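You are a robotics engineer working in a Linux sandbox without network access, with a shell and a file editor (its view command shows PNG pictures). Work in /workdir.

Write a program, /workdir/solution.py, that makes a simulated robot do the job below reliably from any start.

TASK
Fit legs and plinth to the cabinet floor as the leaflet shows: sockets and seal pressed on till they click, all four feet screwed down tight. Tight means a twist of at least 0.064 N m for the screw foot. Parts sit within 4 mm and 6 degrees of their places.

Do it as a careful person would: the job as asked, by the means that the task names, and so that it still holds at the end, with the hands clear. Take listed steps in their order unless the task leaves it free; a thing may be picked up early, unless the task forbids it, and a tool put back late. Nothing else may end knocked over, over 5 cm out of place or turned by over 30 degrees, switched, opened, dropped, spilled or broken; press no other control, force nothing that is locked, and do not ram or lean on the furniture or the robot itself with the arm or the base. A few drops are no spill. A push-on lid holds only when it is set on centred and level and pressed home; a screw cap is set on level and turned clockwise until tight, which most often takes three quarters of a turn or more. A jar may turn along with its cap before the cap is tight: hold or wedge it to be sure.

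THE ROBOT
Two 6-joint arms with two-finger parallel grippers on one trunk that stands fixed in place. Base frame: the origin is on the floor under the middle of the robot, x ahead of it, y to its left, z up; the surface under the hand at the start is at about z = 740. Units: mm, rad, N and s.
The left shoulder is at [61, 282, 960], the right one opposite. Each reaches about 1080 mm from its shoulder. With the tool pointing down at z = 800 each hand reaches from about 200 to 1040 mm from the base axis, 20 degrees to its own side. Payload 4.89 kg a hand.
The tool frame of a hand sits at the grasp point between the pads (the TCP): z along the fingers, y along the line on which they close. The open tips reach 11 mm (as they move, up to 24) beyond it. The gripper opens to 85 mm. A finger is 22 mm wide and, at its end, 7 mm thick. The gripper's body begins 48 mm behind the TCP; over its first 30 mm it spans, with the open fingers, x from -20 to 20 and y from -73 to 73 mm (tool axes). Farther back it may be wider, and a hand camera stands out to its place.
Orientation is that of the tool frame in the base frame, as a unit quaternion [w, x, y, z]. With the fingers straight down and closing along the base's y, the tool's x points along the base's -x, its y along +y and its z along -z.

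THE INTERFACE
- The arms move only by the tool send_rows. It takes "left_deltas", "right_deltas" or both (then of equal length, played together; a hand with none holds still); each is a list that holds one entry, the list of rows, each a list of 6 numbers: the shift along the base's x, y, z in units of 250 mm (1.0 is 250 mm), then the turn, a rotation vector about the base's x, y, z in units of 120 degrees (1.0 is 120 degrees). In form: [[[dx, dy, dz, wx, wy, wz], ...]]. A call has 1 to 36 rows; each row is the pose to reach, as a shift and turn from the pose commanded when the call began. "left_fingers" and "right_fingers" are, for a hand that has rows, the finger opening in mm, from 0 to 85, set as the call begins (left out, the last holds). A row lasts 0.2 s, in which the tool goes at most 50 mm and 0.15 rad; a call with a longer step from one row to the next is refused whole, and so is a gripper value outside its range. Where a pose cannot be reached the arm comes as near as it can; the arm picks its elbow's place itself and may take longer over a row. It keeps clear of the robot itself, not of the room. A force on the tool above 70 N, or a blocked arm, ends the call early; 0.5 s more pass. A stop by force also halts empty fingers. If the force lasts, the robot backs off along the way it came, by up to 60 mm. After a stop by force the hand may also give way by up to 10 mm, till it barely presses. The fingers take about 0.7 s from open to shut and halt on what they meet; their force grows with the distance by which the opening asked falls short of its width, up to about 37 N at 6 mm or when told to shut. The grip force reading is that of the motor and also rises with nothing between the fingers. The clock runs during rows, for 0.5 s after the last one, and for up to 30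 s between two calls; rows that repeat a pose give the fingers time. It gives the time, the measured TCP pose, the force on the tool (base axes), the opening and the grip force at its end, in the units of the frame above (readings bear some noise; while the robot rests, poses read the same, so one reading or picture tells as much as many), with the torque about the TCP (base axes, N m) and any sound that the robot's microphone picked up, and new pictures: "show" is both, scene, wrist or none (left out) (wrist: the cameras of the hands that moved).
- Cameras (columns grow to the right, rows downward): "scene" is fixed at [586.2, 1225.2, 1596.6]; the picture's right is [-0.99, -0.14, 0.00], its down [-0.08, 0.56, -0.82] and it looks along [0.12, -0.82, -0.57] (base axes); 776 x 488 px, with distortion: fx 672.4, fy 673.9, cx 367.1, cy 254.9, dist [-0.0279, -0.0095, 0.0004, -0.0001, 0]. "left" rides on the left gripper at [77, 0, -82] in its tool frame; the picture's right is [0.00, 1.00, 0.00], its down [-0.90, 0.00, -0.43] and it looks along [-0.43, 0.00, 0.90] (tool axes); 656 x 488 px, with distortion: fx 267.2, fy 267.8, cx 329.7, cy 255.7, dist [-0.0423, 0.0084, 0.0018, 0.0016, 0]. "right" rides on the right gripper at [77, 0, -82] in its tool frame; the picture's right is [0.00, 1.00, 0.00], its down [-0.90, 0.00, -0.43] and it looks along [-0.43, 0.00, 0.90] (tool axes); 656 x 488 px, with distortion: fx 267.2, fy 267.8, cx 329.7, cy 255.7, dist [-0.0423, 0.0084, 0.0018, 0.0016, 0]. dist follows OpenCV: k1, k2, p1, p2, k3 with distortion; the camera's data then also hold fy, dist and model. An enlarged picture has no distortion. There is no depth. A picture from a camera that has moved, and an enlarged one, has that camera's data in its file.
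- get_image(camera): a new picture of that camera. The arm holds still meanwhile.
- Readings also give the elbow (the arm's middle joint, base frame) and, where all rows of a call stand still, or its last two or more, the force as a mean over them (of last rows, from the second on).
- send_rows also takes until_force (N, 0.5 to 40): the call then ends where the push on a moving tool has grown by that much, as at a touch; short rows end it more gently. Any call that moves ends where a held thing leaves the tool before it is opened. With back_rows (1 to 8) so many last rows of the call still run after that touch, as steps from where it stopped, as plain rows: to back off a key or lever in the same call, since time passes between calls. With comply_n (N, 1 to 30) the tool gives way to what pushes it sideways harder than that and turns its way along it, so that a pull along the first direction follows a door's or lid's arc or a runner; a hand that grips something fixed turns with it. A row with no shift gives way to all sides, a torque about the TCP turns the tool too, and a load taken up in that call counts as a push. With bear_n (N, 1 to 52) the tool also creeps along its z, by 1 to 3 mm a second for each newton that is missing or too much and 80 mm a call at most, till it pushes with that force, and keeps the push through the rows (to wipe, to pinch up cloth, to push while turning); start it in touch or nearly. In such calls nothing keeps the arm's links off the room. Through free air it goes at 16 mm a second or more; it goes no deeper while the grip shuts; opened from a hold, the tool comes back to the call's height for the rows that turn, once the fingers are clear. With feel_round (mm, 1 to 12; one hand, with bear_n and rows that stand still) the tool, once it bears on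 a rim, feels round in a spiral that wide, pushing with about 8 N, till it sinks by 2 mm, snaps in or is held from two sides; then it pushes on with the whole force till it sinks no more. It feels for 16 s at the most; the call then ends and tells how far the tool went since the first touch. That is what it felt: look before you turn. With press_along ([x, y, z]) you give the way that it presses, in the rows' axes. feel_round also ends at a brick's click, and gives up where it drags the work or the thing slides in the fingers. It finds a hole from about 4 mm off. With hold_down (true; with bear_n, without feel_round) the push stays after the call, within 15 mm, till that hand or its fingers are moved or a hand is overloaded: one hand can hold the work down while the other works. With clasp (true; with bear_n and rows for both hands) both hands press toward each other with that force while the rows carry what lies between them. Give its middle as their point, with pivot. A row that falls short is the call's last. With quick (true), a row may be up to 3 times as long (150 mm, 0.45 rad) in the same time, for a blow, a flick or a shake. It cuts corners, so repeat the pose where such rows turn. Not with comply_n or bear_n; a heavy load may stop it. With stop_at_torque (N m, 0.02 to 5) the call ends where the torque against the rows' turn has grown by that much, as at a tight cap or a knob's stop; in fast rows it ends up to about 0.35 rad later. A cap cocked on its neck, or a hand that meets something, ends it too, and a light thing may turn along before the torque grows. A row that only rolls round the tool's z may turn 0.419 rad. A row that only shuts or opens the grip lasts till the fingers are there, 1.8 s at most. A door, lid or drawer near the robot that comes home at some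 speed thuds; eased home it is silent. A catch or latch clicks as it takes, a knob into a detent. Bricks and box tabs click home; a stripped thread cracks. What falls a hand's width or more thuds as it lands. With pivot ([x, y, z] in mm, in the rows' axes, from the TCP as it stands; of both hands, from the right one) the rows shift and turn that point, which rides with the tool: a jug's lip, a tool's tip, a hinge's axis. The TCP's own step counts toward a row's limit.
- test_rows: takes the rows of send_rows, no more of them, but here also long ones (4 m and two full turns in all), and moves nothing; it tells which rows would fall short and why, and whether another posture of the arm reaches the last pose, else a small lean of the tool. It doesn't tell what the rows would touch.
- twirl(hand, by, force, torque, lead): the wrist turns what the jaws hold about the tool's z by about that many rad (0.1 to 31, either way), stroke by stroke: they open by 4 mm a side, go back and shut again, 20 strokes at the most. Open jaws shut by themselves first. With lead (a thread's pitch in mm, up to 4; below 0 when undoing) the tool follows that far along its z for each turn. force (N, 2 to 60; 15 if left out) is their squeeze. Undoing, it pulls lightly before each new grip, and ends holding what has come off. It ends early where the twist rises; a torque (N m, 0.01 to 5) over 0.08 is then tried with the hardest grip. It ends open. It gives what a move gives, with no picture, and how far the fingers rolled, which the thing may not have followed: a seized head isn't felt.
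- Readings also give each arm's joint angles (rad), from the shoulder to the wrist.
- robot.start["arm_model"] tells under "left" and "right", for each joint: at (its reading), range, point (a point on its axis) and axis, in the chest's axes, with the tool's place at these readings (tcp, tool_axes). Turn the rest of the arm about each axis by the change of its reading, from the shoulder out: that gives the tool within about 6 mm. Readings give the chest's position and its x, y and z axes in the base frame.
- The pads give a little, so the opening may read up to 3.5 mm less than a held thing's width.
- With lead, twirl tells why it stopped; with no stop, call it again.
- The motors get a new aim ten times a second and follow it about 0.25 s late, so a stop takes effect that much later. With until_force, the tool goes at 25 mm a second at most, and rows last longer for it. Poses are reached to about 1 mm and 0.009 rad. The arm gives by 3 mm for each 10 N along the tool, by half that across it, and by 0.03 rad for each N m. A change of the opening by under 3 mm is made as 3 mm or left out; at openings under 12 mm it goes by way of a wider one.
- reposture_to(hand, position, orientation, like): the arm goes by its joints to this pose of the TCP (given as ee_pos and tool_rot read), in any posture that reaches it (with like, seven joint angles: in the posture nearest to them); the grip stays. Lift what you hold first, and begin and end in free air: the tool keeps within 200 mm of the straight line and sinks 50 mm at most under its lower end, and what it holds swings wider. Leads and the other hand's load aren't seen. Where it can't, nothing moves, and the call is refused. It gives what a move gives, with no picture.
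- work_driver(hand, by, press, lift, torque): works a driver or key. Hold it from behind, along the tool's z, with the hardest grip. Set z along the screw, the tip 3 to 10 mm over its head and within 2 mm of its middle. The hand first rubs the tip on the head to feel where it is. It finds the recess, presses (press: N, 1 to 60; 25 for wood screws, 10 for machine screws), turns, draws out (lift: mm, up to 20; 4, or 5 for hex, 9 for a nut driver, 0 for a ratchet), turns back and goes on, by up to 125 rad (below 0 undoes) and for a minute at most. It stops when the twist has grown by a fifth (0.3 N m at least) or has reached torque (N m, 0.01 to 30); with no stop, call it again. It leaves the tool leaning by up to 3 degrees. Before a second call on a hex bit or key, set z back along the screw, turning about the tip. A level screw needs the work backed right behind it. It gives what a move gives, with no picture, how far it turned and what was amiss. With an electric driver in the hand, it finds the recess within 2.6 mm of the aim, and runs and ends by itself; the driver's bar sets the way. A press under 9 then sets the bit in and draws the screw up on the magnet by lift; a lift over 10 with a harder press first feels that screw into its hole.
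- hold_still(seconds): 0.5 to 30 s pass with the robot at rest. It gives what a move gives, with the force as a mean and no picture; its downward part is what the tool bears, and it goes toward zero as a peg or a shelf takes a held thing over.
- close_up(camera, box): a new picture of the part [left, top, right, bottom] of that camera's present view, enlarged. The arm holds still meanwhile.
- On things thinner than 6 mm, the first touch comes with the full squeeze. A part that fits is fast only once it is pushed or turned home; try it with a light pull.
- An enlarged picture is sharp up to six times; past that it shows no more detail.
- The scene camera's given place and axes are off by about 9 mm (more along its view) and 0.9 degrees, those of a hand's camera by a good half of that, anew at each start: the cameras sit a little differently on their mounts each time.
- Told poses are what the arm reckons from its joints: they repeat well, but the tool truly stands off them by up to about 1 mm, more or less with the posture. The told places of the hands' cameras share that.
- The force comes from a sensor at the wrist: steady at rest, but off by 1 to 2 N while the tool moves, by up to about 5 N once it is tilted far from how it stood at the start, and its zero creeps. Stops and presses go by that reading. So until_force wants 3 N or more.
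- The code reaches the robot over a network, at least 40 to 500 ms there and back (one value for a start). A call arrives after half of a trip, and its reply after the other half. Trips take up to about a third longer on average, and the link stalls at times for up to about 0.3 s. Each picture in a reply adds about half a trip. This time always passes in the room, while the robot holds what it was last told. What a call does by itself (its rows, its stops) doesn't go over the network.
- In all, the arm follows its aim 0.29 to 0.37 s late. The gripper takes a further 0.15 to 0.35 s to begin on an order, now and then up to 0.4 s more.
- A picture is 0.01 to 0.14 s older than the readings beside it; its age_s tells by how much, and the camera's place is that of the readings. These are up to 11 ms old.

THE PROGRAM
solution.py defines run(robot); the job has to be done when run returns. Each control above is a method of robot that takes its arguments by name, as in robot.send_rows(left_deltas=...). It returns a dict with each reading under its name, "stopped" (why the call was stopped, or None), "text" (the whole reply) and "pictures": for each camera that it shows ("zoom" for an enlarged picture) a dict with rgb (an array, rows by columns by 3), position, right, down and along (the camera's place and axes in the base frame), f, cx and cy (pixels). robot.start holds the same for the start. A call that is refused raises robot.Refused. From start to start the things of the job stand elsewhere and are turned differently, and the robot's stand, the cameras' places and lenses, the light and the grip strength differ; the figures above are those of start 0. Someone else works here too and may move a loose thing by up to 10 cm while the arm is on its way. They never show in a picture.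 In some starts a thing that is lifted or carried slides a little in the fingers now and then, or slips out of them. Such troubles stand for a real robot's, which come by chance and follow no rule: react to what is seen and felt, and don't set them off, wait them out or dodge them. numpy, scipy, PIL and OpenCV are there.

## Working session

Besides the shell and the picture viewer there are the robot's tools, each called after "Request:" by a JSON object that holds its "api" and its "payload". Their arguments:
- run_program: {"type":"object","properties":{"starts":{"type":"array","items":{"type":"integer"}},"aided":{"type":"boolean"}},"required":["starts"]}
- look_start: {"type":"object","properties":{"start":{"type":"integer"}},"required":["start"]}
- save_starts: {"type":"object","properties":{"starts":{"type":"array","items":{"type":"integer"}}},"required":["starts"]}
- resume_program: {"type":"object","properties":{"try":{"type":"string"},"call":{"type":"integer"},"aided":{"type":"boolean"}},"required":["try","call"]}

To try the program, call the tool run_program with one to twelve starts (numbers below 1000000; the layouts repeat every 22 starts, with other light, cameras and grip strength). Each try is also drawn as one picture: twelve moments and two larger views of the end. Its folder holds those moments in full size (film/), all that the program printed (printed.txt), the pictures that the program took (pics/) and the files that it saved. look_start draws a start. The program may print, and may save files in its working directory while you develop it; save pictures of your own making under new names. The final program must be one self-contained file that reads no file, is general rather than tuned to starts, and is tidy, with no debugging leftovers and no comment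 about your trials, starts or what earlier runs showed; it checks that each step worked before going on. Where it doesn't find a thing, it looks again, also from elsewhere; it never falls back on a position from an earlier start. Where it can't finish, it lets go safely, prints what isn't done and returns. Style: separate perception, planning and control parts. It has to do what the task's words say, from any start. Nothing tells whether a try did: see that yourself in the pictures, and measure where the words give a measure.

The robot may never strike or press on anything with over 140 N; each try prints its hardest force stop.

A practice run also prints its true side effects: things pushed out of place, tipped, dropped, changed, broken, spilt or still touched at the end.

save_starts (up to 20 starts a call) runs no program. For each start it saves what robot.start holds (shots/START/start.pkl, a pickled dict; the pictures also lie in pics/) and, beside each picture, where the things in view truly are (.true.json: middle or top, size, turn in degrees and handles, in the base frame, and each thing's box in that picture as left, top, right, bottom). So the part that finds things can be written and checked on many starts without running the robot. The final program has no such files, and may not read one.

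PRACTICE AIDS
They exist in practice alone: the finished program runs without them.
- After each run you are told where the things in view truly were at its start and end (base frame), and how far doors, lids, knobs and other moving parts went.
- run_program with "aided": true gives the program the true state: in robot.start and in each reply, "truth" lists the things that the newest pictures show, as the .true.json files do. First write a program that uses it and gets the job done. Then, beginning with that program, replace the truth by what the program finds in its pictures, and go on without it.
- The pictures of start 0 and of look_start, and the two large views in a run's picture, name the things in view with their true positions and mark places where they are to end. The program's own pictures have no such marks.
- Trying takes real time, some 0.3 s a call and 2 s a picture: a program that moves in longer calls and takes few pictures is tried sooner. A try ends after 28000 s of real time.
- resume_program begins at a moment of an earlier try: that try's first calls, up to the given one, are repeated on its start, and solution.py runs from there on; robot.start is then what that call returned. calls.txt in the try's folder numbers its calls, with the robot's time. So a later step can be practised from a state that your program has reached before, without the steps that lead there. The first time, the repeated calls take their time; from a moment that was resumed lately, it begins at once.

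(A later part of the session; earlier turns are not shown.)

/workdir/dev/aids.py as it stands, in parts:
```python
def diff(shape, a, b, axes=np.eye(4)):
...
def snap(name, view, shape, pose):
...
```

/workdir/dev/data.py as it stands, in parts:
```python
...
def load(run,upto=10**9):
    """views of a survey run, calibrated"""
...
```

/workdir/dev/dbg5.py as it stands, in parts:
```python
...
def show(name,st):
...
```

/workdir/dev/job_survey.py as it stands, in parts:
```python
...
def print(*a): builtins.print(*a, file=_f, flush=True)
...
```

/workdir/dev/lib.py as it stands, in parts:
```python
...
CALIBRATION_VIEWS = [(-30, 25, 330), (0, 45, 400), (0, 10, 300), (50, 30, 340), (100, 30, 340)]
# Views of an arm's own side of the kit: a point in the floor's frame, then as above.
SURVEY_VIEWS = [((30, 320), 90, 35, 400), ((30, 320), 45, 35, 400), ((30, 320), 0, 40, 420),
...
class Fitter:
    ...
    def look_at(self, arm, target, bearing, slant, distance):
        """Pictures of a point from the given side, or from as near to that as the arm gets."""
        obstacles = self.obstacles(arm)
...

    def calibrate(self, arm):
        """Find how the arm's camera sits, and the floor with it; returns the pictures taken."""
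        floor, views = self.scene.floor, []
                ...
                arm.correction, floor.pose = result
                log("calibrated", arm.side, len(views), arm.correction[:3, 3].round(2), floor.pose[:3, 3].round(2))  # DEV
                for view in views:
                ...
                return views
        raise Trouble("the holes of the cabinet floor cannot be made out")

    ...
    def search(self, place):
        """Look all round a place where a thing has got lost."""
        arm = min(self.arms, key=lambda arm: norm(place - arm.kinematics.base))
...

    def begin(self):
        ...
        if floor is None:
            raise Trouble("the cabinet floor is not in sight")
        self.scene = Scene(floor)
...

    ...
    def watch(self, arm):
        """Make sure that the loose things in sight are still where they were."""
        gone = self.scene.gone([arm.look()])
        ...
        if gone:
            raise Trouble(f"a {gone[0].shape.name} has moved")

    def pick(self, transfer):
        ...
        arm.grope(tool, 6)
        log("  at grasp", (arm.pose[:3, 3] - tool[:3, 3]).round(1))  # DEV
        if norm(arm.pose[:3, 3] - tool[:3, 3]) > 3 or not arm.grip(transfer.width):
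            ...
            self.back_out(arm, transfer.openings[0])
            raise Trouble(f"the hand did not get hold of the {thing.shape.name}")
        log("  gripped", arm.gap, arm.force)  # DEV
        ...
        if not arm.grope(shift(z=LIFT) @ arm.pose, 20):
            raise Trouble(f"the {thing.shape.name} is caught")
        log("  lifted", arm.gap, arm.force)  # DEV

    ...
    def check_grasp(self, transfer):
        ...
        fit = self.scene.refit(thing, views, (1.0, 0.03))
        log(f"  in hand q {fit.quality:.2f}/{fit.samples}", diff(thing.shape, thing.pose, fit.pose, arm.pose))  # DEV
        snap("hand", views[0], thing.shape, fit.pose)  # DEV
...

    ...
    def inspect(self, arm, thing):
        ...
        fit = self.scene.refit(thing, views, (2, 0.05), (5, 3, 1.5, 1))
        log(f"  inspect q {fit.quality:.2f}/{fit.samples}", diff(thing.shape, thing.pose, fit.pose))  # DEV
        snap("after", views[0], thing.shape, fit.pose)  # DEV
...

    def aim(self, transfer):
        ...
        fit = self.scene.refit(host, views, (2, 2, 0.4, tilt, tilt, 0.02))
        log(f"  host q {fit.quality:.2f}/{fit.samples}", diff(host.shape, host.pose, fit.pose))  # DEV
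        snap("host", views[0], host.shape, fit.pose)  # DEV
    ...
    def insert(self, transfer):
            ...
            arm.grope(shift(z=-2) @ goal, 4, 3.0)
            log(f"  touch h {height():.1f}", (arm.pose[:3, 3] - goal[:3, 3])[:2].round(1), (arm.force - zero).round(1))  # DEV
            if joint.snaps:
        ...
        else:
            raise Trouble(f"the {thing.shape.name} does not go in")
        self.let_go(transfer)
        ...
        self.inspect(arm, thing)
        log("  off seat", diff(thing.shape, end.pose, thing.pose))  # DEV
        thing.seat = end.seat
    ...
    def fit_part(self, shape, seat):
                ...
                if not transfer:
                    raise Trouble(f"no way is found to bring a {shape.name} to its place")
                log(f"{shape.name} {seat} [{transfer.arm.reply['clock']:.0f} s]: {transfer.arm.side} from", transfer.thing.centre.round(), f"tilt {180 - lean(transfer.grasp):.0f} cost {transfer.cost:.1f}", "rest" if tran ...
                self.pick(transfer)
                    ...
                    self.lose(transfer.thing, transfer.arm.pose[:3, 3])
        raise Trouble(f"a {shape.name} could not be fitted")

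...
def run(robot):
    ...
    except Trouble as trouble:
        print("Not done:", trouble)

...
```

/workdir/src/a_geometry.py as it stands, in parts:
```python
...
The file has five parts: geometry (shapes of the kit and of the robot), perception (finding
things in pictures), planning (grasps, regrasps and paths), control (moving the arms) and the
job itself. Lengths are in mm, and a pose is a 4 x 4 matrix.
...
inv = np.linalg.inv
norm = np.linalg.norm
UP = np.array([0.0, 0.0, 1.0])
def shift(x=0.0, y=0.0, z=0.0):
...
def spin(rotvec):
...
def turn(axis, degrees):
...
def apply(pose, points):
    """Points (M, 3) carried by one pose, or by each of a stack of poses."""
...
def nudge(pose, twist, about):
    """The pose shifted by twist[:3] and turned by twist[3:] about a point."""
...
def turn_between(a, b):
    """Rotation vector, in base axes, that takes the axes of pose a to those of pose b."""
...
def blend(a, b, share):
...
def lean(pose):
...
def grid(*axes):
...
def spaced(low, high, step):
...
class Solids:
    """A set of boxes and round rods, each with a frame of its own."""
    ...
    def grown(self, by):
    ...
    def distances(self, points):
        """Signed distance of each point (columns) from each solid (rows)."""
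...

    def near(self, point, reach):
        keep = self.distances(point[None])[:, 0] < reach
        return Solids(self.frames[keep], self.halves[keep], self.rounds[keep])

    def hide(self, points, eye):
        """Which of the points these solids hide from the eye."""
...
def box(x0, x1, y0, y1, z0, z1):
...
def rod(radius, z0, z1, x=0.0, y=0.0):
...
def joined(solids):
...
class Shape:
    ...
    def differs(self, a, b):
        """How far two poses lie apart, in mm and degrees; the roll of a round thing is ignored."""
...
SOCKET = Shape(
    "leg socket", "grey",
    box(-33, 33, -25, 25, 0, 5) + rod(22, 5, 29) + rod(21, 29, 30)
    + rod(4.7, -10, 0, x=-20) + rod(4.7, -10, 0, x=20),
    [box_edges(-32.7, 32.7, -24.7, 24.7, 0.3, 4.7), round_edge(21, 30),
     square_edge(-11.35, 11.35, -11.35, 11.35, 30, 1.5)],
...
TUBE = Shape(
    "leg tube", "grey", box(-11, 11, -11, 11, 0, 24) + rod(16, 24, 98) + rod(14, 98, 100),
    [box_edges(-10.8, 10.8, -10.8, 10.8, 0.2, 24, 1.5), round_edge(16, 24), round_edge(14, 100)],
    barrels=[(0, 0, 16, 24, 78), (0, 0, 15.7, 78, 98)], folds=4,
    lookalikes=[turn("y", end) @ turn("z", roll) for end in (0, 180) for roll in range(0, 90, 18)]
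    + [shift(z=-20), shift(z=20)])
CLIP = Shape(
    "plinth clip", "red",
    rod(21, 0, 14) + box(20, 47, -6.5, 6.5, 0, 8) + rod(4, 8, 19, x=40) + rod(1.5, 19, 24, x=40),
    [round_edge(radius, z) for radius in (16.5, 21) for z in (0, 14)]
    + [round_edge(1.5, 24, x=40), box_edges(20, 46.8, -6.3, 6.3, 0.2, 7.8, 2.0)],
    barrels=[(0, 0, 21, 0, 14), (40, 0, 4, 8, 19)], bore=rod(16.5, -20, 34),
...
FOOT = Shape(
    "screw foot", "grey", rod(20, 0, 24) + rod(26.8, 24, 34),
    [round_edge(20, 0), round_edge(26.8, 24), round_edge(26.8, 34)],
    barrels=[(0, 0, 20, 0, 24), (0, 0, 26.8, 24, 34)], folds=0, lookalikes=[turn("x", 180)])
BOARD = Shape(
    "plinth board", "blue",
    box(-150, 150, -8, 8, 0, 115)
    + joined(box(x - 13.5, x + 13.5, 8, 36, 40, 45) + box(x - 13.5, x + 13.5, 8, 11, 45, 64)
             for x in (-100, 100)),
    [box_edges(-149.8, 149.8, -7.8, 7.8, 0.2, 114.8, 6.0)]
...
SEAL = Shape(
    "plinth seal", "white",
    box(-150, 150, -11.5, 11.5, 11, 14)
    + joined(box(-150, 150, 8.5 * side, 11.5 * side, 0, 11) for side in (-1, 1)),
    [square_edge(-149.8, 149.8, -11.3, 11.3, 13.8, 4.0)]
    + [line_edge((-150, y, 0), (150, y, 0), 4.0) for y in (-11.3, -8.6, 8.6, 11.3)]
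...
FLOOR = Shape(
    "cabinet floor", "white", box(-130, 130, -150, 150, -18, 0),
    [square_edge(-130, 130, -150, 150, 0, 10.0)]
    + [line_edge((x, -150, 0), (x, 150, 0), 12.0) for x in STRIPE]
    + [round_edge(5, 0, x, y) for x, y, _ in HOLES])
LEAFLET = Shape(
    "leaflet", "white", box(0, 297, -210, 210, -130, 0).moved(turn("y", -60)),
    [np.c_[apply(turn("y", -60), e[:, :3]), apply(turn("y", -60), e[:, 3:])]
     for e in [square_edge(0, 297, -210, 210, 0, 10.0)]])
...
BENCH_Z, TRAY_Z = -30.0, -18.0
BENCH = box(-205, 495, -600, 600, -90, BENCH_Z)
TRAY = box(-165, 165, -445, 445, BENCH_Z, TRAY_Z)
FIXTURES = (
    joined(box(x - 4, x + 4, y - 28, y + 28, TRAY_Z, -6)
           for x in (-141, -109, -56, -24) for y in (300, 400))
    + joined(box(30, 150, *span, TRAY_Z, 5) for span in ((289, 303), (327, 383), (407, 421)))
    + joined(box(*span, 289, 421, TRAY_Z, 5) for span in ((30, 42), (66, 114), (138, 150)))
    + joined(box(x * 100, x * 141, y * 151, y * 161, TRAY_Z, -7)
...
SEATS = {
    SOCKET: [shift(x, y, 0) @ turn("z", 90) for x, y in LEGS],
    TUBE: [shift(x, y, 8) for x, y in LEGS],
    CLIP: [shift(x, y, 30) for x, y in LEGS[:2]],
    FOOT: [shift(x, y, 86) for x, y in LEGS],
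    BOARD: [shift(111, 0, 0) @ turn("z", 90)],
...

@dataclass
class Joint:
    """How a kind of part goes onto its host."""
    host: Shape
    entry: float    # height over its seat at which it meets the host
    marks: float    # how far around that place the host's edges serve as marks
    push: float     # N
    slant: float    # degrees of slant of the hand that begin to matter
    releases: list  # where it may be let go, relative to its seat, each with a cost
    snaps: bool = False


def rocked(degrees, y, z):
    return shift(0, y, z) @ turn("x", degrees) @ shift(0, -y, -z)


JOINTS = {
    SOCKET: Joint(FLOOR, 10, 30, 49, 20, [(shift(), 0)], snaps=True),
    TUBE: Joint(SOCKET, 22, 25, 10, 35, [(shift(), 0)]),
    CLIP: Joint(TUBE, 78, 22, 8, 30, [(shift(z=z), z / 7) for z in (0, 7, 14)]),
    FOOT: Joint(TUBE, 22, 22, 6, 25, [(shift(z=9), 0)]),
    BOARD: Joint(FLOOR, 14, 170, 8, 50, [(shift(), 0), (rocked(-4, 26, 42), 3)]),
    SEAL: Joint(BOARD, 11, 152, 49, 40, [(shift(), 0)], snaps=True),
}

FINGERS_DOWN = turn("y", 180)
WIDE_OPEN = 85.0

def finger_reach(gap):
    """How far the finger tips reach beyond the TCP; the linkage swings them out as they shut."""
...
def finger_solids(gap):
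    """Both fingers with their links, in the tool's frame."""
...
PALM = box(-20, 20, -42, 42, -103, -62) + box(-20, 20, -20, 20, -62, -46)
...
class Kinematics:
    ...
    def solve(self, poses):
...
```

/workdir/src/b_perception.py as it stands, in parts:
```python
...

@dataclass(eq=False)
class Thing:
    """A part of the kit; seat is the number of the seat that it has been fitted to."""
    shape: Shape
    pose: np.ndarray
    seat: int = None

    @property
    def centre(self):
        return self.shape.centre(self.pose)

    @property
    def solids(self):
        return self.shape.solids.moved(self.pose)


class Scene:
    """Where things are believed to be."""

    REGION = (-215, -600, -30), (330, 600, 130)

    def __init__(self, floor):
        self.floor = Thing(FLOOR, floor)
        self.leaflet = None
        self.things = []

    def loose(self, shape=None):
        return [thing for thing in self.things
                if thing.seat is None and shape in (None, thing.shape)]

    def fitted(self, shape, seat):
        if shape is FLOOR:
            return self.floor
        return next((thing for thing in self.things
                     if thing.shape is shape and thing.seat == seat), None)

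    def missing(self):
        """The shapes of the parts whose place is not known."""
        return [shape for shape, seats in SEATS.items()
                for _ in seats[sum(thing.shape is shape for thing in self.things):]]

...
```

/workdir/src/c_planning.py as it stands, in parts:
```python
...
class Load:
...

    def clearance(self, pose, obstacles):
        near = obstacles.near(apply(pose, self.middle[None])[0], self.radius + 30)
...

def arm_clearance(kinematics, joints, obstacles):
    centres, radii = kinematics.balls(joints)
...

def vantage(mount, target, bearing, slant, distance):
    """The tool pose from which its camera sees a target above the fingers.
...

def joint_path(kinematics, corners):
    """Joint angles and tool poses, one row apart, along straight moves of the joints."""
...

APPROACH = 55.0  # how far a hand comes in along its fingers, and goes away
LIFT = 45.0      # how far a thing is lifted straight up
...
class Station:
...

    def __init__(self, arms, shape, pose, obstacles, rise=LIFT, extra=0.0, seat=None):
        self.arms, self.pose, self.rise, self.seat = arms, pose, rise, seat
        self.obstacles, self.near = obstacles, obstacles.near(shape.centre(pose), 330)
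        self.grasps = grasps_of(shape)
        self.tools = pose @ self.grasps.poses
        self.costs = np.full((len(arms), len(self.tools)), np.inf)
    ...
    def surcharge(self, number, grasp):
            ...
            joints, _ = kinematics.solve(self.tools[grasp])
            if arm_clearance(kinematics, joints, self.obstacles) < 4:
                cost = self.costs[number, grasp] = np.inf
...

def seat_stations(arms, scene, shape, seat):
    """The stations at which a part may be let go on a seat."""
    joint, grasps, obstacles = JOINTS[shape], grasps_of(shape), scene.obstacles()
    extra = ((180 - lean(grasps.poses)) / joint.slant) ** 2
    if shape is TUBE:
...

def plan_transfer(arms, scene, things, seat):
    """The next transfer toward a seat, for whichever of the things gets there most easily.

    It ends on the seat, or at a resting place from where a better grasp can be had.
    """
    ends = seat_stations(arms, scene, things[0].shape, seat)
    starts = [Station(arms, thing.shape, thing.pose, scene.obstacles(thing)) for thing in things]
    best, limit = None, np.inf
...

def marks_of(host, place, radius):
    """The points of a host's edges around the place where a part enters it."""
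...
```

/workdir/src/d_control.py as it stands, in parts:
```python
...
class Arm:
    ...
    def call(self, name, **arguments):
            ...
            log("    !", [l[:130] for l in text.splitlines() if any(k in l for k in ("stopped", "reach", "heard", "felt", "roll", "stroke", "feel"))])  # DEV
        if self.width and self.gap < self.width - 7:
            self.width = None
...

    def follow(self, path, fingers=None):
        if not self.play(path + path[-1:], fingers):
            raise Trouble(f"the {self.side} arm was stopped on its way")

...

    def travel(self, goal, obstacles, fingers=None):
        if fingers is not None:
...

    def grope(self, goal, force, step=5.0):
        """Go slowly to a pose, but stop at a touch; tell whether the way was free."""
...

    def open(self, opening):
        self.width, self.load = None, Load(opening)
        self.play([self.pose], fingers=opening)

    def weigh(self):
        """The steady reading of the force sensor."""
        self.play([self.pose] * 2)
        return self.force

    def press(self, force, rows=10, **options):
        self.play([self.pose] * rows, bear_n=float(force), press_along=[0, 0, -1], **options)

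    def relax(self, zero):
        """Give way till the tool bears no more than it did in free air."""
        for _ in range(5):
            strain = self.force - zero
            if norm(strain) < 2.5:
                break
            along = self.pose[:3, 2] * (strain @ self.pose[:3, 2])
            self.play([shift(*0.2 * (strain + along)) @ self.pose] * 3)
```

```bash
cd /workdir && cp -r src src_v1 && python3 - <<'E'
import re
def sub(path, old, new, count=1):
    s=open(path).read(); assert s.count(old)>=1, (path, old[:60]); open(path,'w').write(s.replace(old,new,count))
def between(path, a, b, new):
    s=open(path).read(); i=s.index(a); j=s.index(b,i) if b else len(s); open(path,'w').write(s[:i]+new+s[j:])
G='src/a_geometry.py'; P='src/b_perception.py'; C='src/c_planning.py'; D='src/d_control.py'
between(G,'@dataclass\nclass Joint:','FINGERS_DOWN = ','''@dataclass
class Joint:
    """How a kind of part goes onto what carries it, its host."""
    entry: float    # height over its seat at which it meets the host
    zone: Solids    # where it does so; the host's edges in there are the marks to aim by
    push: float     # N
    wiggle: float   # degrees by which it is turned to and fro if it catches
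    slant: float    # degrees of slant of the hand that begin to matter
    releases: list  # where it may be let go, relative to its seat, each with a cost
    snaps: bool = False


def rocked(degrees, y, z):
    return shift(0, y, z) @ turn("x", degrees) @ shift(0, -y, -z)


JOINTS = {
    SOCKET: Joint(10, rod(30, -1, 1), 50, 4, 20, [(shift(), 0)], snaps=True),
    TUBE: Joint(22, rod(25, 21, 23), 10, 7, 35, [(shift(), 0)]),
    CLIP: Joint(78, rod(20, 77, 79), 8, 3, 30, [(shift(z=z), z / 7) for z in (0, 7, 14)]),
    FOOT: Joint(22, rod(20, 21, 23), 6, 7, 25, [(shift(z=9), 0)]),
    BOARD: Joint(14, rod(9, 37, 56, -100, 26) + rod(9, 37, 56, 100, 26), 8, 1.2, 50,
                 [(shift(), 0), (rocked(-4, 26, 42), 3)]),
    SEAL: Joint(11, box(-150, 150, -9, 9, 10, 12), 50, 0.7, 40, [(shift(), 0)], snaps=True),
}

''')
sub(G,'''    def near(self, point, reach):
        keep = self.distances(point[None])[:, 0] < reach
        return Solids(self.frames[keep], self.halves[keep], self.rounds[keep])
''','''    def only(self, keep):
        return Solids(self.frames[keep], self.halves[keep], self.rounds[keep])

    def near(self, point, reach):
        return self.only(self.distances(point[None])[:, 0] < reach)
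''')
between(P,'@dataclass(eq=False)\nclass Thing:',None,'''@dataclass(eq=False)
class Thing:
    """A part of the kit; seat is the number of the seat that it has been fitted to."""
    shape: Shape
    pose: np.ndarray
    seat: int = None
    snapped: bool = False

    @property
    def centre(self):
        return self.shape.centre(self.pose)

    @property
    def skin(self):
        return apply(self.pose, self.shape.skin)

    @property
    def solids(self):
        return self.shape.solids.moved(self.pose)


class Scene:
    """Where things are believed to be."""

    REGION = (-215, -600, -30), (330, 600, 130)

    def __init__(self, floor):
        self.floor = Thing(FLOOR, floor)
        self.leaflet = None
        self.things = []
        self.missed = []  # places where a thing has been looked for in vain

    def loose(self, shape=None):
        return [thing for thing in self.things
                if thing.seat is None and shape in (None, thing.shape)]

    def fitted(self):
        return [thing for thing in self.things if thing.seat is not None]

    def missing(self):
        """The shapes of the parts whose place is not known."""
        return [shape for shape, seats in SEATS.items()
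                for _ in seats[sum(thing.shape is shape for thing in self.things):]]

    def seat(self, shape, number):
        return self.floor.pose @ SEATS[shape][number]

    def rise_over_seat(self, thing, number):
        """How high a thing is over a seat; infinite if it is not in line with it."""
        seat = self.seat(thing.shape, number)
        offset = thing.centre - thing.shape.centre(seat)
        in_line = norm(offset[:2]) < 6 and thing.shape.differs(thing.pose, seat)[1] < 6
        return offset[2] if in_line and offset[2] > -5 else np.inf

    def marks(self, shape, number):
        """The hosts of a part, each with those of its edge points that lie where the part enters."""
        zone = JOINTS[shape].zone.moved(self.seat(shape, number))
        edges = [(host, apply(host.pose, host.shape.edges[:, :3]))
                 for host in [self.floor] + self.fitted()]
        found = [(host, points[zone.distance(points) < 0]) for host, points in edges]
        return [(host, points) for host, points in found if len(points)]

    def furniture(self):
        """What stands fixed, or the room in which the leaflet may stand while it is not found."""
        fixed = (BENCH + TRAY + FIXTURES).moved(self.floor.pose)
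        if self.leaflet:
            return fixed + self.leaflet.solids
        return fixed + box(200, 495, -600, 600, -90, 240).moved(self.floor.pose)

    def obstacles(self, but=None):
        return self.furniture() + joined(thing.solids for thing in [self.floor] + self.things
                                         if thing is not but)

    def headroom(self):
        """The room in which a thing may stand unseen, and which an empty hand keeps out of."""
        return box(-205, 495, -600, 600, -90, 112).moved(self.floor.pose)

    def refit(self, thing, views, slack, guesses=(), reaches=((3, 1.5, 1), (7, 4, 2, 1.5, 1))):
        """Fit a thing anew, near to where it is believed to be or to other guesses."""
        others = self.obstacles(thing).near(thing.centre, thing.shape.radius + 150).grown(-1)
        fits = [fit_edges(thing.shape, guess, views, others, rounds, slack)
                for guess in (thing.pose, *guesses) for rounds in reaches]
        return max(fits, key=lambda fit: fit.quality * fit.samples ** 0.15 + 0.05 * (fit is fits[0]))

    def gone(self, views):
        """The loose things that near views should show in their places, but do not."""
        gone = []
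        for thing in self.loose():
            near = [view for view in best_views(views, thing.centre)
                    if norm(view.eye - thing.centre) < 440]
            fit = self.refit(thing, near, (1.5, 0.03), reaches=[(3, 1.5)])
            doubted = any(norm(thing.centre - place) < 4 for place in self.missed)
            if fit.samples > 60 and fit.quality < 0.45: log("   watch", thing.shape.name, thing.centre.round(), f"{fit.quality:.2f}/{fit.samples}")  # DEV
            if fit.samples > 60 and fit.quality < 0.25 and not doubted:
                gone.append(thing)
        return gone

    def forget(self, thing):
        self.things.remove(thing)
        self.missed.append(thing.centre)

    def discover(self, views):
        """Bring the scene up to date with pictures taken from many sides."""
        floor = self.floor.pose
        trays = [tray_colour(view, floor) for view in views]
        views = [view for view, tray in zip(views, trays) if tray is not None]
        for view, tray in zip(views, (tray for tray in trays if tray is not None)):
            add_tones(view, tray)
        if not self.leaflet:
            pose = find_leaflet(views, floor)
            self.leaflet = None if pose is None else Thing(LEAFLET, pose)
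        for thing in self.gone(views):
            self.forget(thing)
        known = joined(thing.solids for thing in [self.leaflet, *self.things] if thing)
        self.things += find_things(self.missing(), views, floor, self.REGION, known)
''')
between(C,'    def clearance(self, pose, obstacles):','def arm_clearance','''    def gaps(self, pose, obstacles):
        """How far it stays from each obstacle; from those far off, at least that far."""
        gaps = obstacles.distances(apply(pose, self.middle[None]))[:, 0] - self.radius
        near = gaps < 25
        gaps[near] = obstacles.only(near).distances(apply(pose, self.points)).min(1)
        return gaps

    def clearance(self, pose, obstacles):
        return self.gaps(pose, obstacles).min()


''')
between(C,'def arm_clearance','def vantage','''def arm_gaps(kinematics, joints, obstacles):
    centres, radii = kinematics.balls(joints)
    return (obstacles.distances(centres) - radii).min(1)


''')
sub(C,'arm_clearance(kinematics, joints, self.obstacles) < 4','arm_gaps(kinematics, joints, self.obstacles).min() < 4')
between(C,'def joint_path','APPROACH = ','''def joint_line(kinematics, a, b):
    """Joint angles along a straight move of the joints, a quarter of a fast row apart."""
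    shares = np.linspace(0, 1, 13)
    poses = [kinematics.chain(a + share * (b - a))[0] for share in shares]
    steps = [max(norm(q[:3, 3] - p[:3, 3]) / 10.5, norm(turn_between(p, q)) / 0.034, 1e-6)
             for p, q in zip(poses, poses[1:])]
    done = np.r_[0, np.cumsum(steps)]
    return a + np.outer(np.interp(spaced(0, done[-1], 1), done, shares), b - a)


def raised(kinematics, pose, height):
    """The pose lifted to a height, and drawn in as far as the arm's reach needs."""
    inward = (kinematics.base - pose[:3, 3]) * (1, 1, 0)
    for back in range(0, 200, 10):
        lifted = shift(*(back * inward / norm(inward) + (height - pose[2, 3]) * UP)) @ pose
        if kinematics.solve(lifted)[1] > 2:
            return lifted
    return None


def plan_path(kinematics, start, goal, load, obstacles, berth=0.5):
    """Tool poses, one to a row, from the present joint angles to a goal.

    The path is as low as the obstacles allow, and its rows are shorter where it is tight.
    """
    def gaps(joints):
        pose = kinematics.chain(joints)[0]
        return pose, np.minimum(load.gaps(pose, obstacles),
                                arm_gaps(kinematics, joints, obstacles) + 14)

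    end, room = kinematics.solve(goal)
    if room < 0 or gaps(end)[1].min() < berth:
        return None
    ends = gaps(start), gaps(end)

    def leg(a, b, margin):
        steps, rows, i = joint_line(kinematics, a, b), [], 0
        while True:
            pose, free = gaps(steps[i])
            needs = [gap - 2 + margin / 100 * norm(pose[:3, 3] - at[:3, 3]) for at, gap in ends]
            if (free < np.minimum(margin, np.minimum(*needs))).any():
                return None
            rows.append(pose)
            if i == len(steps) - 1:
                return rows
            i = min(i + int(np.clip(free.min() / 5, 1, 4)), len(steps) - 1)

    first = ends[0][0]
    top = max(first[2, 3], goal[2, 3])
    routes = [[]] + [[raised(kinematics, pose, top + rise) for pose in (first, goal)]
                     for rise in (0, 30, 60, 100, 150, 210, 280)]
    routes = [[start, *(kinematics.solve(via)[0] for via in vias), end]
              for vias in routes if all(via is not None for via in vias)]
    for margin, corners in itertools.product((16, 8, 2), routes):
        legs = list(itertools.takewhile(
            bool, (leg(a, b, margin) for a, b in zip(corners, corners[1:]))))
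        if len(legs) == len(corners) - 1:
            return sum(legs, [])[1:-1] + [goal]
    return None


def above(kinematics, tool, load, room):
    """A pose over the given one in which a load is clear of the room's top."""
    height = apply(room.frames[0], room.halves * UP)[0, 2] + 18
    rise = max(height - apply(tool, load.points)[:, 2].min(), 0)
    lifted = raised(kinematics, tool, tool[2, 3] + rise)
    return tool if lifted is None else lifted


''')
sub(C,'''    def __init__(self, arms, shape, pose, obstacles, rise=LIFT, extra=0.0, seat=None):
''','''    def __init__(self, arms, shape, pose, obstacles, rise=LIFT, extra=0.0, seat=None, grasps=None):
''')
sub(C,'self.grasps = grasps_of(shape)\n        self.tools','self.grasps = grasps or grasps_of(shape)\n        self.tools')
sub(C,'''def seat_stations(arms, scene, shape, seat):
    """The stations at which a part may be let go on a seat."""
    joint, grasps, obstacles = JOINTS[shape], grasps_of(shape), scene.obstacles()
''','''def seat_stations(arms, scene, shape, seat, obstacles):
    """The stations at which a part may be let go on a seat."""
    joint, grasps = JOINTS[shape], grasps_of(shape)
''')
sub(C,'''def plan_transfer(arms, scene, things, seat):
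    """The next transfer toward a seat, for whichever of the things gets there most easily.

    It ends on the seat, or at a resting place from where a better grasp can be had.
    """
    ends = seat_stations(arms, scene, things[0].shape, seat)
    starts''','''def in_the_way(scene, shape, seat):
    """The loose things that lie on a seat or close beside it."""
    part = shape.solids.moved(scene.seat(shape, seat))
    return [thing for thing in scene.loose()
            if part.distance(thing.skin).min() < 20 and thing.centre[2] > scene.floor.pose[2, 3]]


def plan_clearing(arms, scene, thing):
    """A transfer that takes a thing out of the way."""
    obstacles = scene.obstacles(thing)
    rests = [Station(arms, thing.shape, pose, obstacles) for pose in resting_places(scene, thing)
             if pose[2, 3] < scene.floor.pose[2, 3] + thing.shape.radius
             and FLOOR.solids.moved(scene.floor.pose).distance(pose[None, :3, 3])[0] > 40]
    return rests and best_transfer(thing, Station(arms, thing.shape, thing.pose, obstacles), rests)


def plan_rest(scene, transfer):
    """A station at which a hand can set down what it holds, and its opening there."""
    thing, held = transfer.thing, Grasps(transfer.grasp[None], np.array([transfer.width]), np.zeros(1))
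    obstacles = scene.obstacles(thing)
    rests = [Station([transfer.arm], thing.shape, pose, obstacles, grasps=held)
             for pose in resting_places(scene, thing)]
    offers = [(rest.costs[0, 0] + rest.surcharge(0, 0), rest) for rest in rests
              if rest.costs[0, 0] < np.inf]
    cost, rest = min(offers, key=lambda offer: offer[0], default=(np.inf, None))
    return (rest, rest.crowding(0)[1]) if cost < np.inf else None


def plan_transfer(arms, scene, shape, seat):
    """The next transfer toward a seat, for whichever loose part gets there most easily.

    It ends on the seat, or at a resting place from where a better grasp can be had.
    """
    blocking = in_the_way(scene, shape, seat)
    for thing in blocking:
        if thing.shape is not shape or len(blocking) > 1:
            return plan_clearing(arms, scene, thing)
    things = blocking or scene.loose(shape)
    ends = seat_stations(arms, scene, shape, seat, scene.obstacles(*blocking))
    starts''')
between(C,'def marks_of',None,'''def plan_lookouts(arm, transfer, marks, obstacles):
    """Poses near the seat from which the camera sees the marks past what is held, best first."""
    shape, end = transfer.thing.shape, transfer.end
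    hover = shift(z=end.rise) @ end.pose @ transfer.grasp
    hiders = (finger_solids(transfer.width + 4) + PALM
              + shape.solids.grown(3).moved(inv(transfer.grasp)))
    fixed = obstacles.near(marks.mean(0), 250).grown(-1.5)
    offers = []
    for offset in grid(np.arange(-80, 81, 20), np.arange(-80, 81, 20), (0, 20, 45)):
        tool = shift(*offset) @ hover
        if arm.kinematics.solve(tool)[1] > 2:
            view = arm.sight(tool)
            seen = (view.frames(*view.project(marks), 20)
                    & ~(hiders.moved(tool) + fixed).hide(marks, view.eye))
            offers.append((seen.mean() - norm(offset) / 400, tool))
    least = min(arm.load.clearance(hover, obstacles) - 1, 9)
    for _, tool in sorted(offers, key=lambda offer: -offer[0]):
        if all(arm.load.clearance(blend(tool, hover, share), obstacles) > least
               for share in (0, 0.25, 0.5, 0.75)):
            yield tool


def plan_from_above(arms, point, pad, opening, obstacles):
    """The arm and the most upright tool pose that bring a point of the tool onto a given point.

    pad(slant) is that point in the tool's frame.
    """
    for slant in (*range(12), *range(15, 46, 5)):
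        offers = []
        for arm in arms:
            way = point - arm.kinematics.base
            tool = (shift(*point) @ spin([0, 0, np.arctan2(way[1], way[0])]) @ turn("y", -slant)
                    @ FINGERS_DOWN @ shift(*-np.array(pad(slant))))
            room = arm.kinematics.solve(np.array([tool, shift(z=20) @ tool]))[1].min()
            if room > 1.5 and Load(opening).clearance(tool, obstacles) > 1:
                offers.append((room, arm, tool))
        if offers:
            return max(offers, key=lambda offer: offer[0])[1:]
    return None


def flat_twist(points, moved):
    """The level shift, and the turn about their middle, that take points to their new places."""
    a, b = points - points.mean(0), moved - moved.mean(0)
    yaw = np.arctan2(np.cross(a, b)[:, 2].sum(), (a * b)[:, :2].sum())
    return np.r_[(moved - points).mean(0)[:2], 0, 0, 0, yaw]
''')
between(D,'    def travel(self','    def grope','''    def way_to(self, goal, obstacles, berth=0.5):
        return plan_path(self.kinematics, self.joints, goal, self.load, obstacles, berth)

    def travel(self, goal, obstacles, wary=False):
        """Go round the obstacles to a pose; a wary move is slow and ends at any touch."""
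        path = self.way_to(goal, obstacles)
        if path is None:
            raise Trouble(f"there is no free way for the {self.side} arm")
        self.follow(path, **({"until_force": 8} if wary else {}))

''')
sub(D,'''    def follow(self, path, fingers=None):
        if not self.play(path + path[-1:], fingers):
''','''    def follow(self, path, **options):
        if not self.play(path + path[-1:], **options):
''')
between(D,'    def open(self',None,'''    def open(self, opening):
        self.width, self.load = None, Load(opening)
        if abs(self.gap - opening) > 1.5:
            self.play([self.pose], fingers=opening)

    def weigh(self):
        """The steady reading of the force sensor."""
        self.play([self.pose] * 2)
        return self.force

    def press(self, force, poses=None, **options):
        """Bear straight down, standing still or going through poses."""
        self.play(poses or [self.pose] * 12, bear_n=float(force), press_along=[0, 0, -1], **options)

    def unload(self, zero):
        """Let the arm spring back, till the tool bears no more than it did in free air."""
        for _ in range(6):
            strain = (self.weigh() - zero)[2]
            if strain < 3:
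                break
            self.play([shift(z=0.33 * (strain - 1)) @ self.pose] * 2)

    def heard(self, *words):
        return any(word in sound for sound in self.sounds for word in words)
''')
sub(D,'''        if self.width and self.gap''','''        CLOCK[0] = self.reply["clock"]  # DEV
        if self.width and self.gap''')
E
cat >> dev/aids.py <<'E'


CLOCK = [0]
E
cat > src/e_job.py <<'E'


# ======================================================================================
# The job
# ======================================================================================

# Views of the floor that calibrate a camera: bearing (toward the other arm), slant, distance.
CALIBRATION_VIEWS = [(-30, 25, 330), (0, 45, 400), (0, 10, 300), (50, 30, 340), (100, 30, 340)]
# Views of an arm's own side of the kit: a point in the floor's frame, then as above.
SURVEY_VIEWS = [((30, 320), 90, 35, 400), ((30, 320), 45, 35, 400), ((30, 320), 0, 40, 420),
                ((-60, 320), 0, 5, 340), ((150, 200), 0, 28, 340), ((150, 420), 0, 22, 340),
                ((30, 320), -60, 35, 400)]
# Views around the place where a thing was lost.
SEARCH_VIEWS = [(-70, 35, 360), (-25, 40, 380), (0, 8, 330), (30, 40, 380), (80, 35, 360)]

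FOOT_PITCH = 3.0    # mm for each turn
FOOT_TORQUE = 0.13  # N m; twice what counts as tight, as the wrist's sensor is not exact


class Surveyor:
    """Moves the cameras about, and keeps the scene true to what they show."""

    def __init__(self, robot):
        self.robot = robot
        self.arms = [Arm(robot, side) for side in ("left", "right")]
        self.scene = None
        self.doubts = []  # places near which things have got lost
        self.rounds = itertools.cycle((0, 17, -17))

    def other(self, arm):
        return self.arms[1 - self.arms.index(arm)]

    def obstacles(self, arm, but=None):
        return self.scene.obstacles(but) + self.other(arm).solids()

    def high_obstacles(self, arm):
        return self.obstacles(arm) + self.scene.headroom()

    def park(self, arm):
        place = shift(420, 580 * arm.kinematics.sign, 1020) @ FINGERS_DOWN
        if norm(arm.pose[:3, 3] - place[:3, 3]) > 20:
            arm.travel(place, self.high_obstacles(arm))

    def take_turn(self, arm):
        self.park(self.other(arm))

    def look_at(self, arm, target, bearing, slant, distance):
        """Pictures of a point from the given side, or from as near to that as the arm gets."""
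        way = target - arm.kinematics.base
        wanted = np.array([-arm.kinematics.sign * bearing, slant, distance])
        easy = np.array([np.degrees(np.arctan2(way[1], way[0])), 55, 450])
        for share in (0, 0.15, 0.3, 0.5, 0.75):
            tool = vantage(arm.mount, target, *(wanted + share * (easy - wanted)))
            path = arm.way_to(tool, self.high_obstacles(arm), 18)
            if path:
                arm.follow(path)
                arm.open(WIDE_OPEN)
                return [arm.look()]
        return []

    def locate_floor(self):
        """The floor's rough pose, from the first pictures or from more with the hands turned."""
        pictures = self.robot.start["pictures"]
        views = [arm.view(pictures[arm.side]) for arm in self.arms] + [View(pictures["scene"])]
        for bearing in (30, 60, 0, None):
            floor = find_floor(views, 740 - BENCH_Z)
            if floor is not None:
                return floor
            for arm in self.arms if bearing is not None else ():
                aside = turn("z", -arm.kinematics.sign * bearing) @ turn("y", -15) @ FINGERS_DOWN
                arm.travel(shift(*arm.pose[:3, 3] + 20 * UP) @ aside, self.other(arm).solids())
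                views.append(arm.look())
        raise Trouble("the cabinet floor is not in sight")

    def calibrate(self, arm):
        """Find how the arm's camera sits, and the floor with it; returns the pictures taken."""
        floor, views = self.scene.floor, []
        for spin_by in (0, 20, -20):
            for bearing, slant, distance in CALIBRATION_VIEWS:
                views += self.look_at(arm, floor.centre, bearing + spin_by, slant, distance)
            result = calibrate(views, floor.pose)
            if result:
                arm.correction, floor.pose = result
                log("calibrated", arm.side, len(views), arm.correction[:3, 3].round(2), floor.pose[:3, 3].round(2))  # DEV
                for view in views:
                    view.correct(arm.correction)
                return views
        raise Trouble("the holes of the cabinet floor cannot be made out")

    def survey(self):
        """Look over the whole kit with both hands, each time from somewhat other sides."""
        views, spin_by = [], next(self.rounds)
        first = self.scene is None
        if first:
            self.scene = Scene(self.locate_floor())
        for arm in self.arms[::-1]:
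            self.take_turn(arm)
            if first:
                views += self.calibrate(arm)
            for (x, y), bearing, *sight in SURVEY_VIEWS:
                target = apply(self.scene.floor.pose, np.array([[x, y * arm.kinematics.sign, 0]]))
                views += self.look_at(arm, target[0], bearing + spin_by, *sight)
        self.scene.discover(views)

    def search(self, place):
        """Look all round a place where a thing has got lost."""
        arm = min(self.arms, key=lambda arm: norm(place - arm.kinematics.base))
        self.take_turn(arm)
        place = np.r_[place[:2], self.scene.floor.pose[2, 3]]
        self.scene.discover([view for sight in SEARCH_VIEWS
                             for view in self.look_at(arm, place, *sight)])

    def lose(self, thing):
        if thing in self.scene.things:
            self.scene.forget(thing)
            self.doubts.append(thing.centre)

    def find_lost(self, shape):
        """Look for what has got lost, and make sure that a loose part of this shape is known."""
        doubted = bool(self.doubts)
        while self.doubts:
            place = self.doubts.pop()
            if self.scene.missing():
                log("  search", place.round(), [s.name for s in self.scene.missing()])  # DEV
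                self.search(place)
        if doubted and self.scene.missing() or not self.scene.loose(shape):
            log("  survey", [s.name for s in self.scene.missing()])  # DEV
            self.survey()
        if not self.scene.loose(shape):
            raise Trouble(f"no {shape.name} is to be found")

    def watch(self, arm):
        """Make sure that the loose things in sight are still where they were."""
        gone = self.scene.gone([arm.look()])
        for thing in gone:
            self.lose(thing)
        if gone:
            raise Trouble(f"a {gone[0].shape.name} has moved")

    def inspect(self, arm, thing, slack):
        """Measure a thing anew from close by."""
        views = [arm.zoom(thing.skin)]
        fit = self.scene.refit(thing, views, slack)
        log(f"  inspect q {fit.quality:.2f}/{fit.samples}", diff(thing.shape, thing.pose, fit.pose))  # DEV
        snap("look", views[0], thing.shape, fit.pose)  # DEV
        if fit.quality < 0.33:
            self.lose(thing)
            raise Trouble(f"the {thing.shape.name} is not where it was thought to be")
        thing.pose = fit.pose

    def check_grasp(self, transfer):
        """See how a thing truly sits in the hand, as it may have slid or swung in the fingers."""
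        arm, thing = transfer.arm, transfer.thing
        thing.pose = arm.pose @ inv(transfer.grasp)
        views = [arm.zoom(thing.skin)]
        fit = self.scene.refit(thing, views, (1.0, 0.03))
        if fit.quality < 0.62:
            pads = (arm.pose @ (0, 0, finger_reach(transfer.width) - 10, 1))[:3]
            slid = [nudge(thing.pose, np.r_[-drop * UP, swing * arm.pose[:3, 1]], pads)
                    for drop in (0, 8) for swing in np.radians(range(-28, 29, 7))]
            fit = self.scene.refit(thing, [arm.look()], (3, 0.1), slid)
            log(f"  slid? q {fit.quality:.2f}/{fit.samples}", diff(thing.shape, thing.pose, fit.pose, arm.pose))  # DEV
            views = [arm.zoom(apply(fit.pose, thing.shape.skin))]
            fit = self.scene.refit(thing, views, (1.0, 0.03), [fit.pose])
        log(f"  in hand q {fit.quality:.2f}/{fit.samples}", diff(thing.shape, thing.pose, fit.pose, arm.pose))  # DEV
        snap("hand", views[0], thing.shape, fit.pose)  # DEV
        if fit.quality > 0.33:
            thing.pose, transfer.grasp = fit.pose, inv(fit.pose) @ arm.pose
            arm.load = Load(transfer.width, thing.shape, transfer.grasp)

    def locate_seat(self, transfer):
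        """The pose in which a held part is to be let go, from a close look at its hosts."""
        arm, thing, end = transfer.arm, transfer.thing, transfer.end
        hosts = self.scene.marks(thing.shape, end.seat)
        marks = np.concatenate([points for _, points in hosts])
        obstacles, visited = self.obstacles(arm, thing), []
        for tool in itertools.islice(plan_lookouts(arm, transfer, marks, obstacles), 40):
            if any(norm(tool[:3, 3] - place) < 35 for place in visited):
                continue
            path = arm.way_to(tool, obstacles)
            if not path:
                continue
            arm.follow(path)
            visited.append(tool[:3, 3])
            self.check_grasp(transfer)
            moved = [self.measure_host(arm, host, points) for host, points in hosts]
            if all(points is not None for points in moved):
                return nudge(end.pose, flat_twist(marks, np.concatenate(moved)), marks.mean(0))
            if len(visited) == 3:
                break
        if not visited:
            raise Trouble(f"there is no free way to the seat of the {thing.shape.name}")
        return end.pose

    def measure_host(self, arm, host, marks):
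        """Where the marks of a host truly are, if they can be made out."""
        views = [arm.zoom(marks if host.shape is not CLIP else host.skin)]
        slack = np.r_[2, 2, 0.7, np.array([0.5, 0.5, 2]) / host.shape.radius]
        fit = self.scene.refit(host, views, slack)
        log(f"  host q {fit.quality:.2f}/{fit.samples}", diff(host.shape, host.pose, fit.pose))  # DEV
        snap("host", views[0], host.shape, fit.pose)  # DEV
        if fit.quality > 0.35 and fit.samples > 10:
            return apply(fit.pose @ inv(host.pose), marks)
        return None


class Fitter(Surveyor):
    """Fits the parts with both arms, one at a time."""

    def __init__(self, robot):
        super().__init__(robot)
        self.carried = None  # the transfer whose thing is in a hand

    def reach(self, arm, tool, opening):
        """Bring an empty hand over a pose, look that nothing has moved, and come down to it."""
        self.take_turn(arm)
        over = above(arm.kinematics, tool, Load(max(opening, arm.gap)), self.scene.headroom())
        arm.travel(over, self.high_obstacles(arm))
        arm.open(opening)
        self.watch(arm)
        if norm(over[:3, 3] - tool[:3, 3]) > 1:
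            arm.travel(tool, self.obstacles(arm), wary=True)

    def back_out(self, arm, opening, by=APPROACH):
        arm.open(opening)
        arm.grope(arm.pose @ shift(z=-by), 8)

    def pick(self, transfer):
        arm, thing = transfer.arm, transfer.thing
        self.reach(arm, thing.pose @ transfer.grasp @ shift(z=-APPROACH), transfer.openings[0])
        self.inspect(arm, thing, (0.7, 0.015))
        tool = thing.pose @ transfer.grasp
        arm.move(tool @ shift(z=-APPROACH))
        arm.grope(tool, 6)
        log("  at grasp", (arm.pose[:3, 3] - tool[:3, 3]).round(1))  # DEV
        if norm(arm.pose[:3, 3] - tool[:3, 3]) > 3 or not arm.grip(transfer.width):
            log("  gap", arm.gap)  # DEV
            self.lose(thing)
            self.back_out(arm, transfer.openings[0])
            raise Trouble(f"the hand did not get hold of the {thing.shape.name}")
        self.carried, transfer.grasp = transfer, inv(thing.pose) @ arm.pose
        arm.load = Load(transfer.width, thing.shape, transfer.grasp)
        if not arm.grope(shift(z=transfer.lift) @ arm.pose, 20):
            raise Trouble(f"the {thing.shape.name} is caught")
        log("  lifted", arm.gap, arm.force)  # DEV

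    def let_go(self, transfer, falls_to=None):
        """Open the hand, draw it back and see where the thing has come to rest."""
        arm, thing = transfer.arm, transfer.thing
        thing.pose = arm.pose @ inv(transfer.grasp) if falls_to is None else falls_to
        self.carried = None
        self.back_out(arm, transfer.openings[1])
        self.inspect(arm, thing, (2, 0.05))

    def set_down(self, transfer):
        arm, over = transfer.arm, shift(z=LIFT) @ transfer.end.pose
        arm.travel(over @ transfer.grasp, self.obstacles(arm, transfer.thing))
        self.check_grasp(transfer)
        arm.move(over @ transfer.grasp)
        if arm.grope(shift(z=6 - LIFT) @ arm.pose, 5):
            arm.grope(shift(z=-14) @ arm.pose, 3, 1.5)
        self.let_go(transfer)

    def push_in(self, transfer, goal):
        """Lower a held part to the goal, feeling for the way if it catches; how high it stays."""
        arm, thing = transfer.arm, transfer.thing
        joint, tool = JOINTS[thing.shape], goal @ transfer.grasp

        def height():
            return arm.pose[2, 3] - tool[2, 3]

        def wiggle():
            angles = np.radians(joint.wiggle) * np.sin(np.linspace(0, 4 * np.pi, 25))
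            arm.press(8, [nudge(arm.pose, np.r_[0, 0, 0, angle * UP], goal[:3, 3])
                          for angle in angles])

        def feel():
            arm.press(min(joint.push, 15), feel_round=3)

        def press():
            arm.press(joint.push)

        arm.move(shift(z=transfer.end.rise - 8) @ tool)
        zero = arm.weigh()
        arm.sounds.clear()
        arm.grope(shift(z=-2) @ tool, 4, 3.0)
        log(f"  touch h {height():.1f}", (arm.pose[:3, 3] - tool[:3, 3])[:2].round(1), (arm.force - zero).round(1))  # DEV
        for step in (press, feel, press, wiggle, press) if joint.snaps else (feel, wiggle, feel):
            thing.snapped = joint.snaps and arm.heard("snap", "click")
            if thing.snapped or not joint.snaps and height() < 4:
                break
            step()
            log(f"  {step.__name__} h {height():.1f}", (arm.pose[:3, 3] - tool[:3, 3])[:2].round(1), (arm.force - zero).round(1))  # DEV
            arm.unload(zero)
            log(f"  unloaded h {height():.1f}", (arm.pose[:3, 3] - tool[:3, 3])[:2].round(1), (arm.force - zero).round(1))  # DEV
        thing.snapped = joint.snaps and arm.heard("snap", "click")
        return height()

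    def insert(self, transfer):
        arm, thing, end = transfer.arm, transfer.thing, transfer.end
        joint = JOINTS[thing.shape]
        for _ in range(3):
            goal = self.locate_seat(transfer)
            stops = np.array([goal, shift(z=end.rise - 8) @ goal]) @ transfer.grasp
            if (arm.kinematics.solve(stops)[1].min() < -1
                    or Load(transfer.width).clearance(stops[0], self.obstacles(arm, thing)) < -2):
                raise Trouble(f"the {thing.shape.name} has slid too far in the fingers")
            arm.move(shift(z=end.rise) @ goal @ transfer.grasp)
            height = self.push_in(transfer, goal)
            if thing.snapped or height < (joint.entry - 3 if joint.snaps else 4):
                seat = self.scene.seat(thing.shape, end.seat)
                sunk = shift(z=seat[2, 3] - goal[2, 3]) @ goal if thing.shape is CLIP else None
                return self.let_go(transfer, sunk)
            arm.grope(shift(z=end.rise - height) @ arm.pose, 12)
        raise Trouble(f"the {thing.shape.name} does not go in")

    def come_from_above(self, thing, point, pad, opening):
        """Bring a hand close over a point of a thing; returns the arm and its pose at the point."""
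        plan = plan_from_above(self.arms, apply(thing.pose, point[None])[0], pad, opening,
                               self.scene.obstacles(thing))
        if not plan:
            raise Trouble(f"no hand reaches the top of the {thing.shape.name}")
        arm, tool = plan
        log("  from above", arm.side, f"{180 - lean(tool):.0f}")  # DEV
        place = apply(thing.pose, point[None])[0]
        self.reach(arm, raised(arm.kinematics, tool, tool[2, 3] + 45), opening)
        self.inspect(arm, thing, (1.5, 0.015))
        tool = shift(*apply(thing.pose, point[None])[0] - place) @ tool
        arm.move(shift(z=20) @ tool)
        return arm, tool

    def press_home(self, thing, seat):
        """Press a part that has not snapped in yet, with the finger tips on its top."""
        opening = 26 if thing.shape is SOCKET else 0
        top = thing.shape.skin[:, 2].max()
        for along in (0,) if thing.shape is SOCKET else (0, -100, 100, 0):
            arm, tool = self.come_from_above(
                thing, np.array([along, 0, top]),
                lambda slant: (9 * (slant > 2), 0, finger_reach(opening)), opening)
            zero = arm.weigh()
            arm.sounds.clear()
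            arm.grope(shift(z=-10) @ tool, 4, 3.0)
            log(f"  tips touch {arm.pose[2, 3] - tool[2, 3]:.1f}", (arm.force - zero).round(1))  # DEV
            arm.press(52, [arm.pose] * 16)
            log(f"  tips press {arm.pose[2, 3] - tool[2, 3]:.1f}", (arm.force - zero).round(1))  # DEV
            arm.unload(zero)
            thing.snapped = arm.heard("snap", "click")
            self.back_out(arm, opening)
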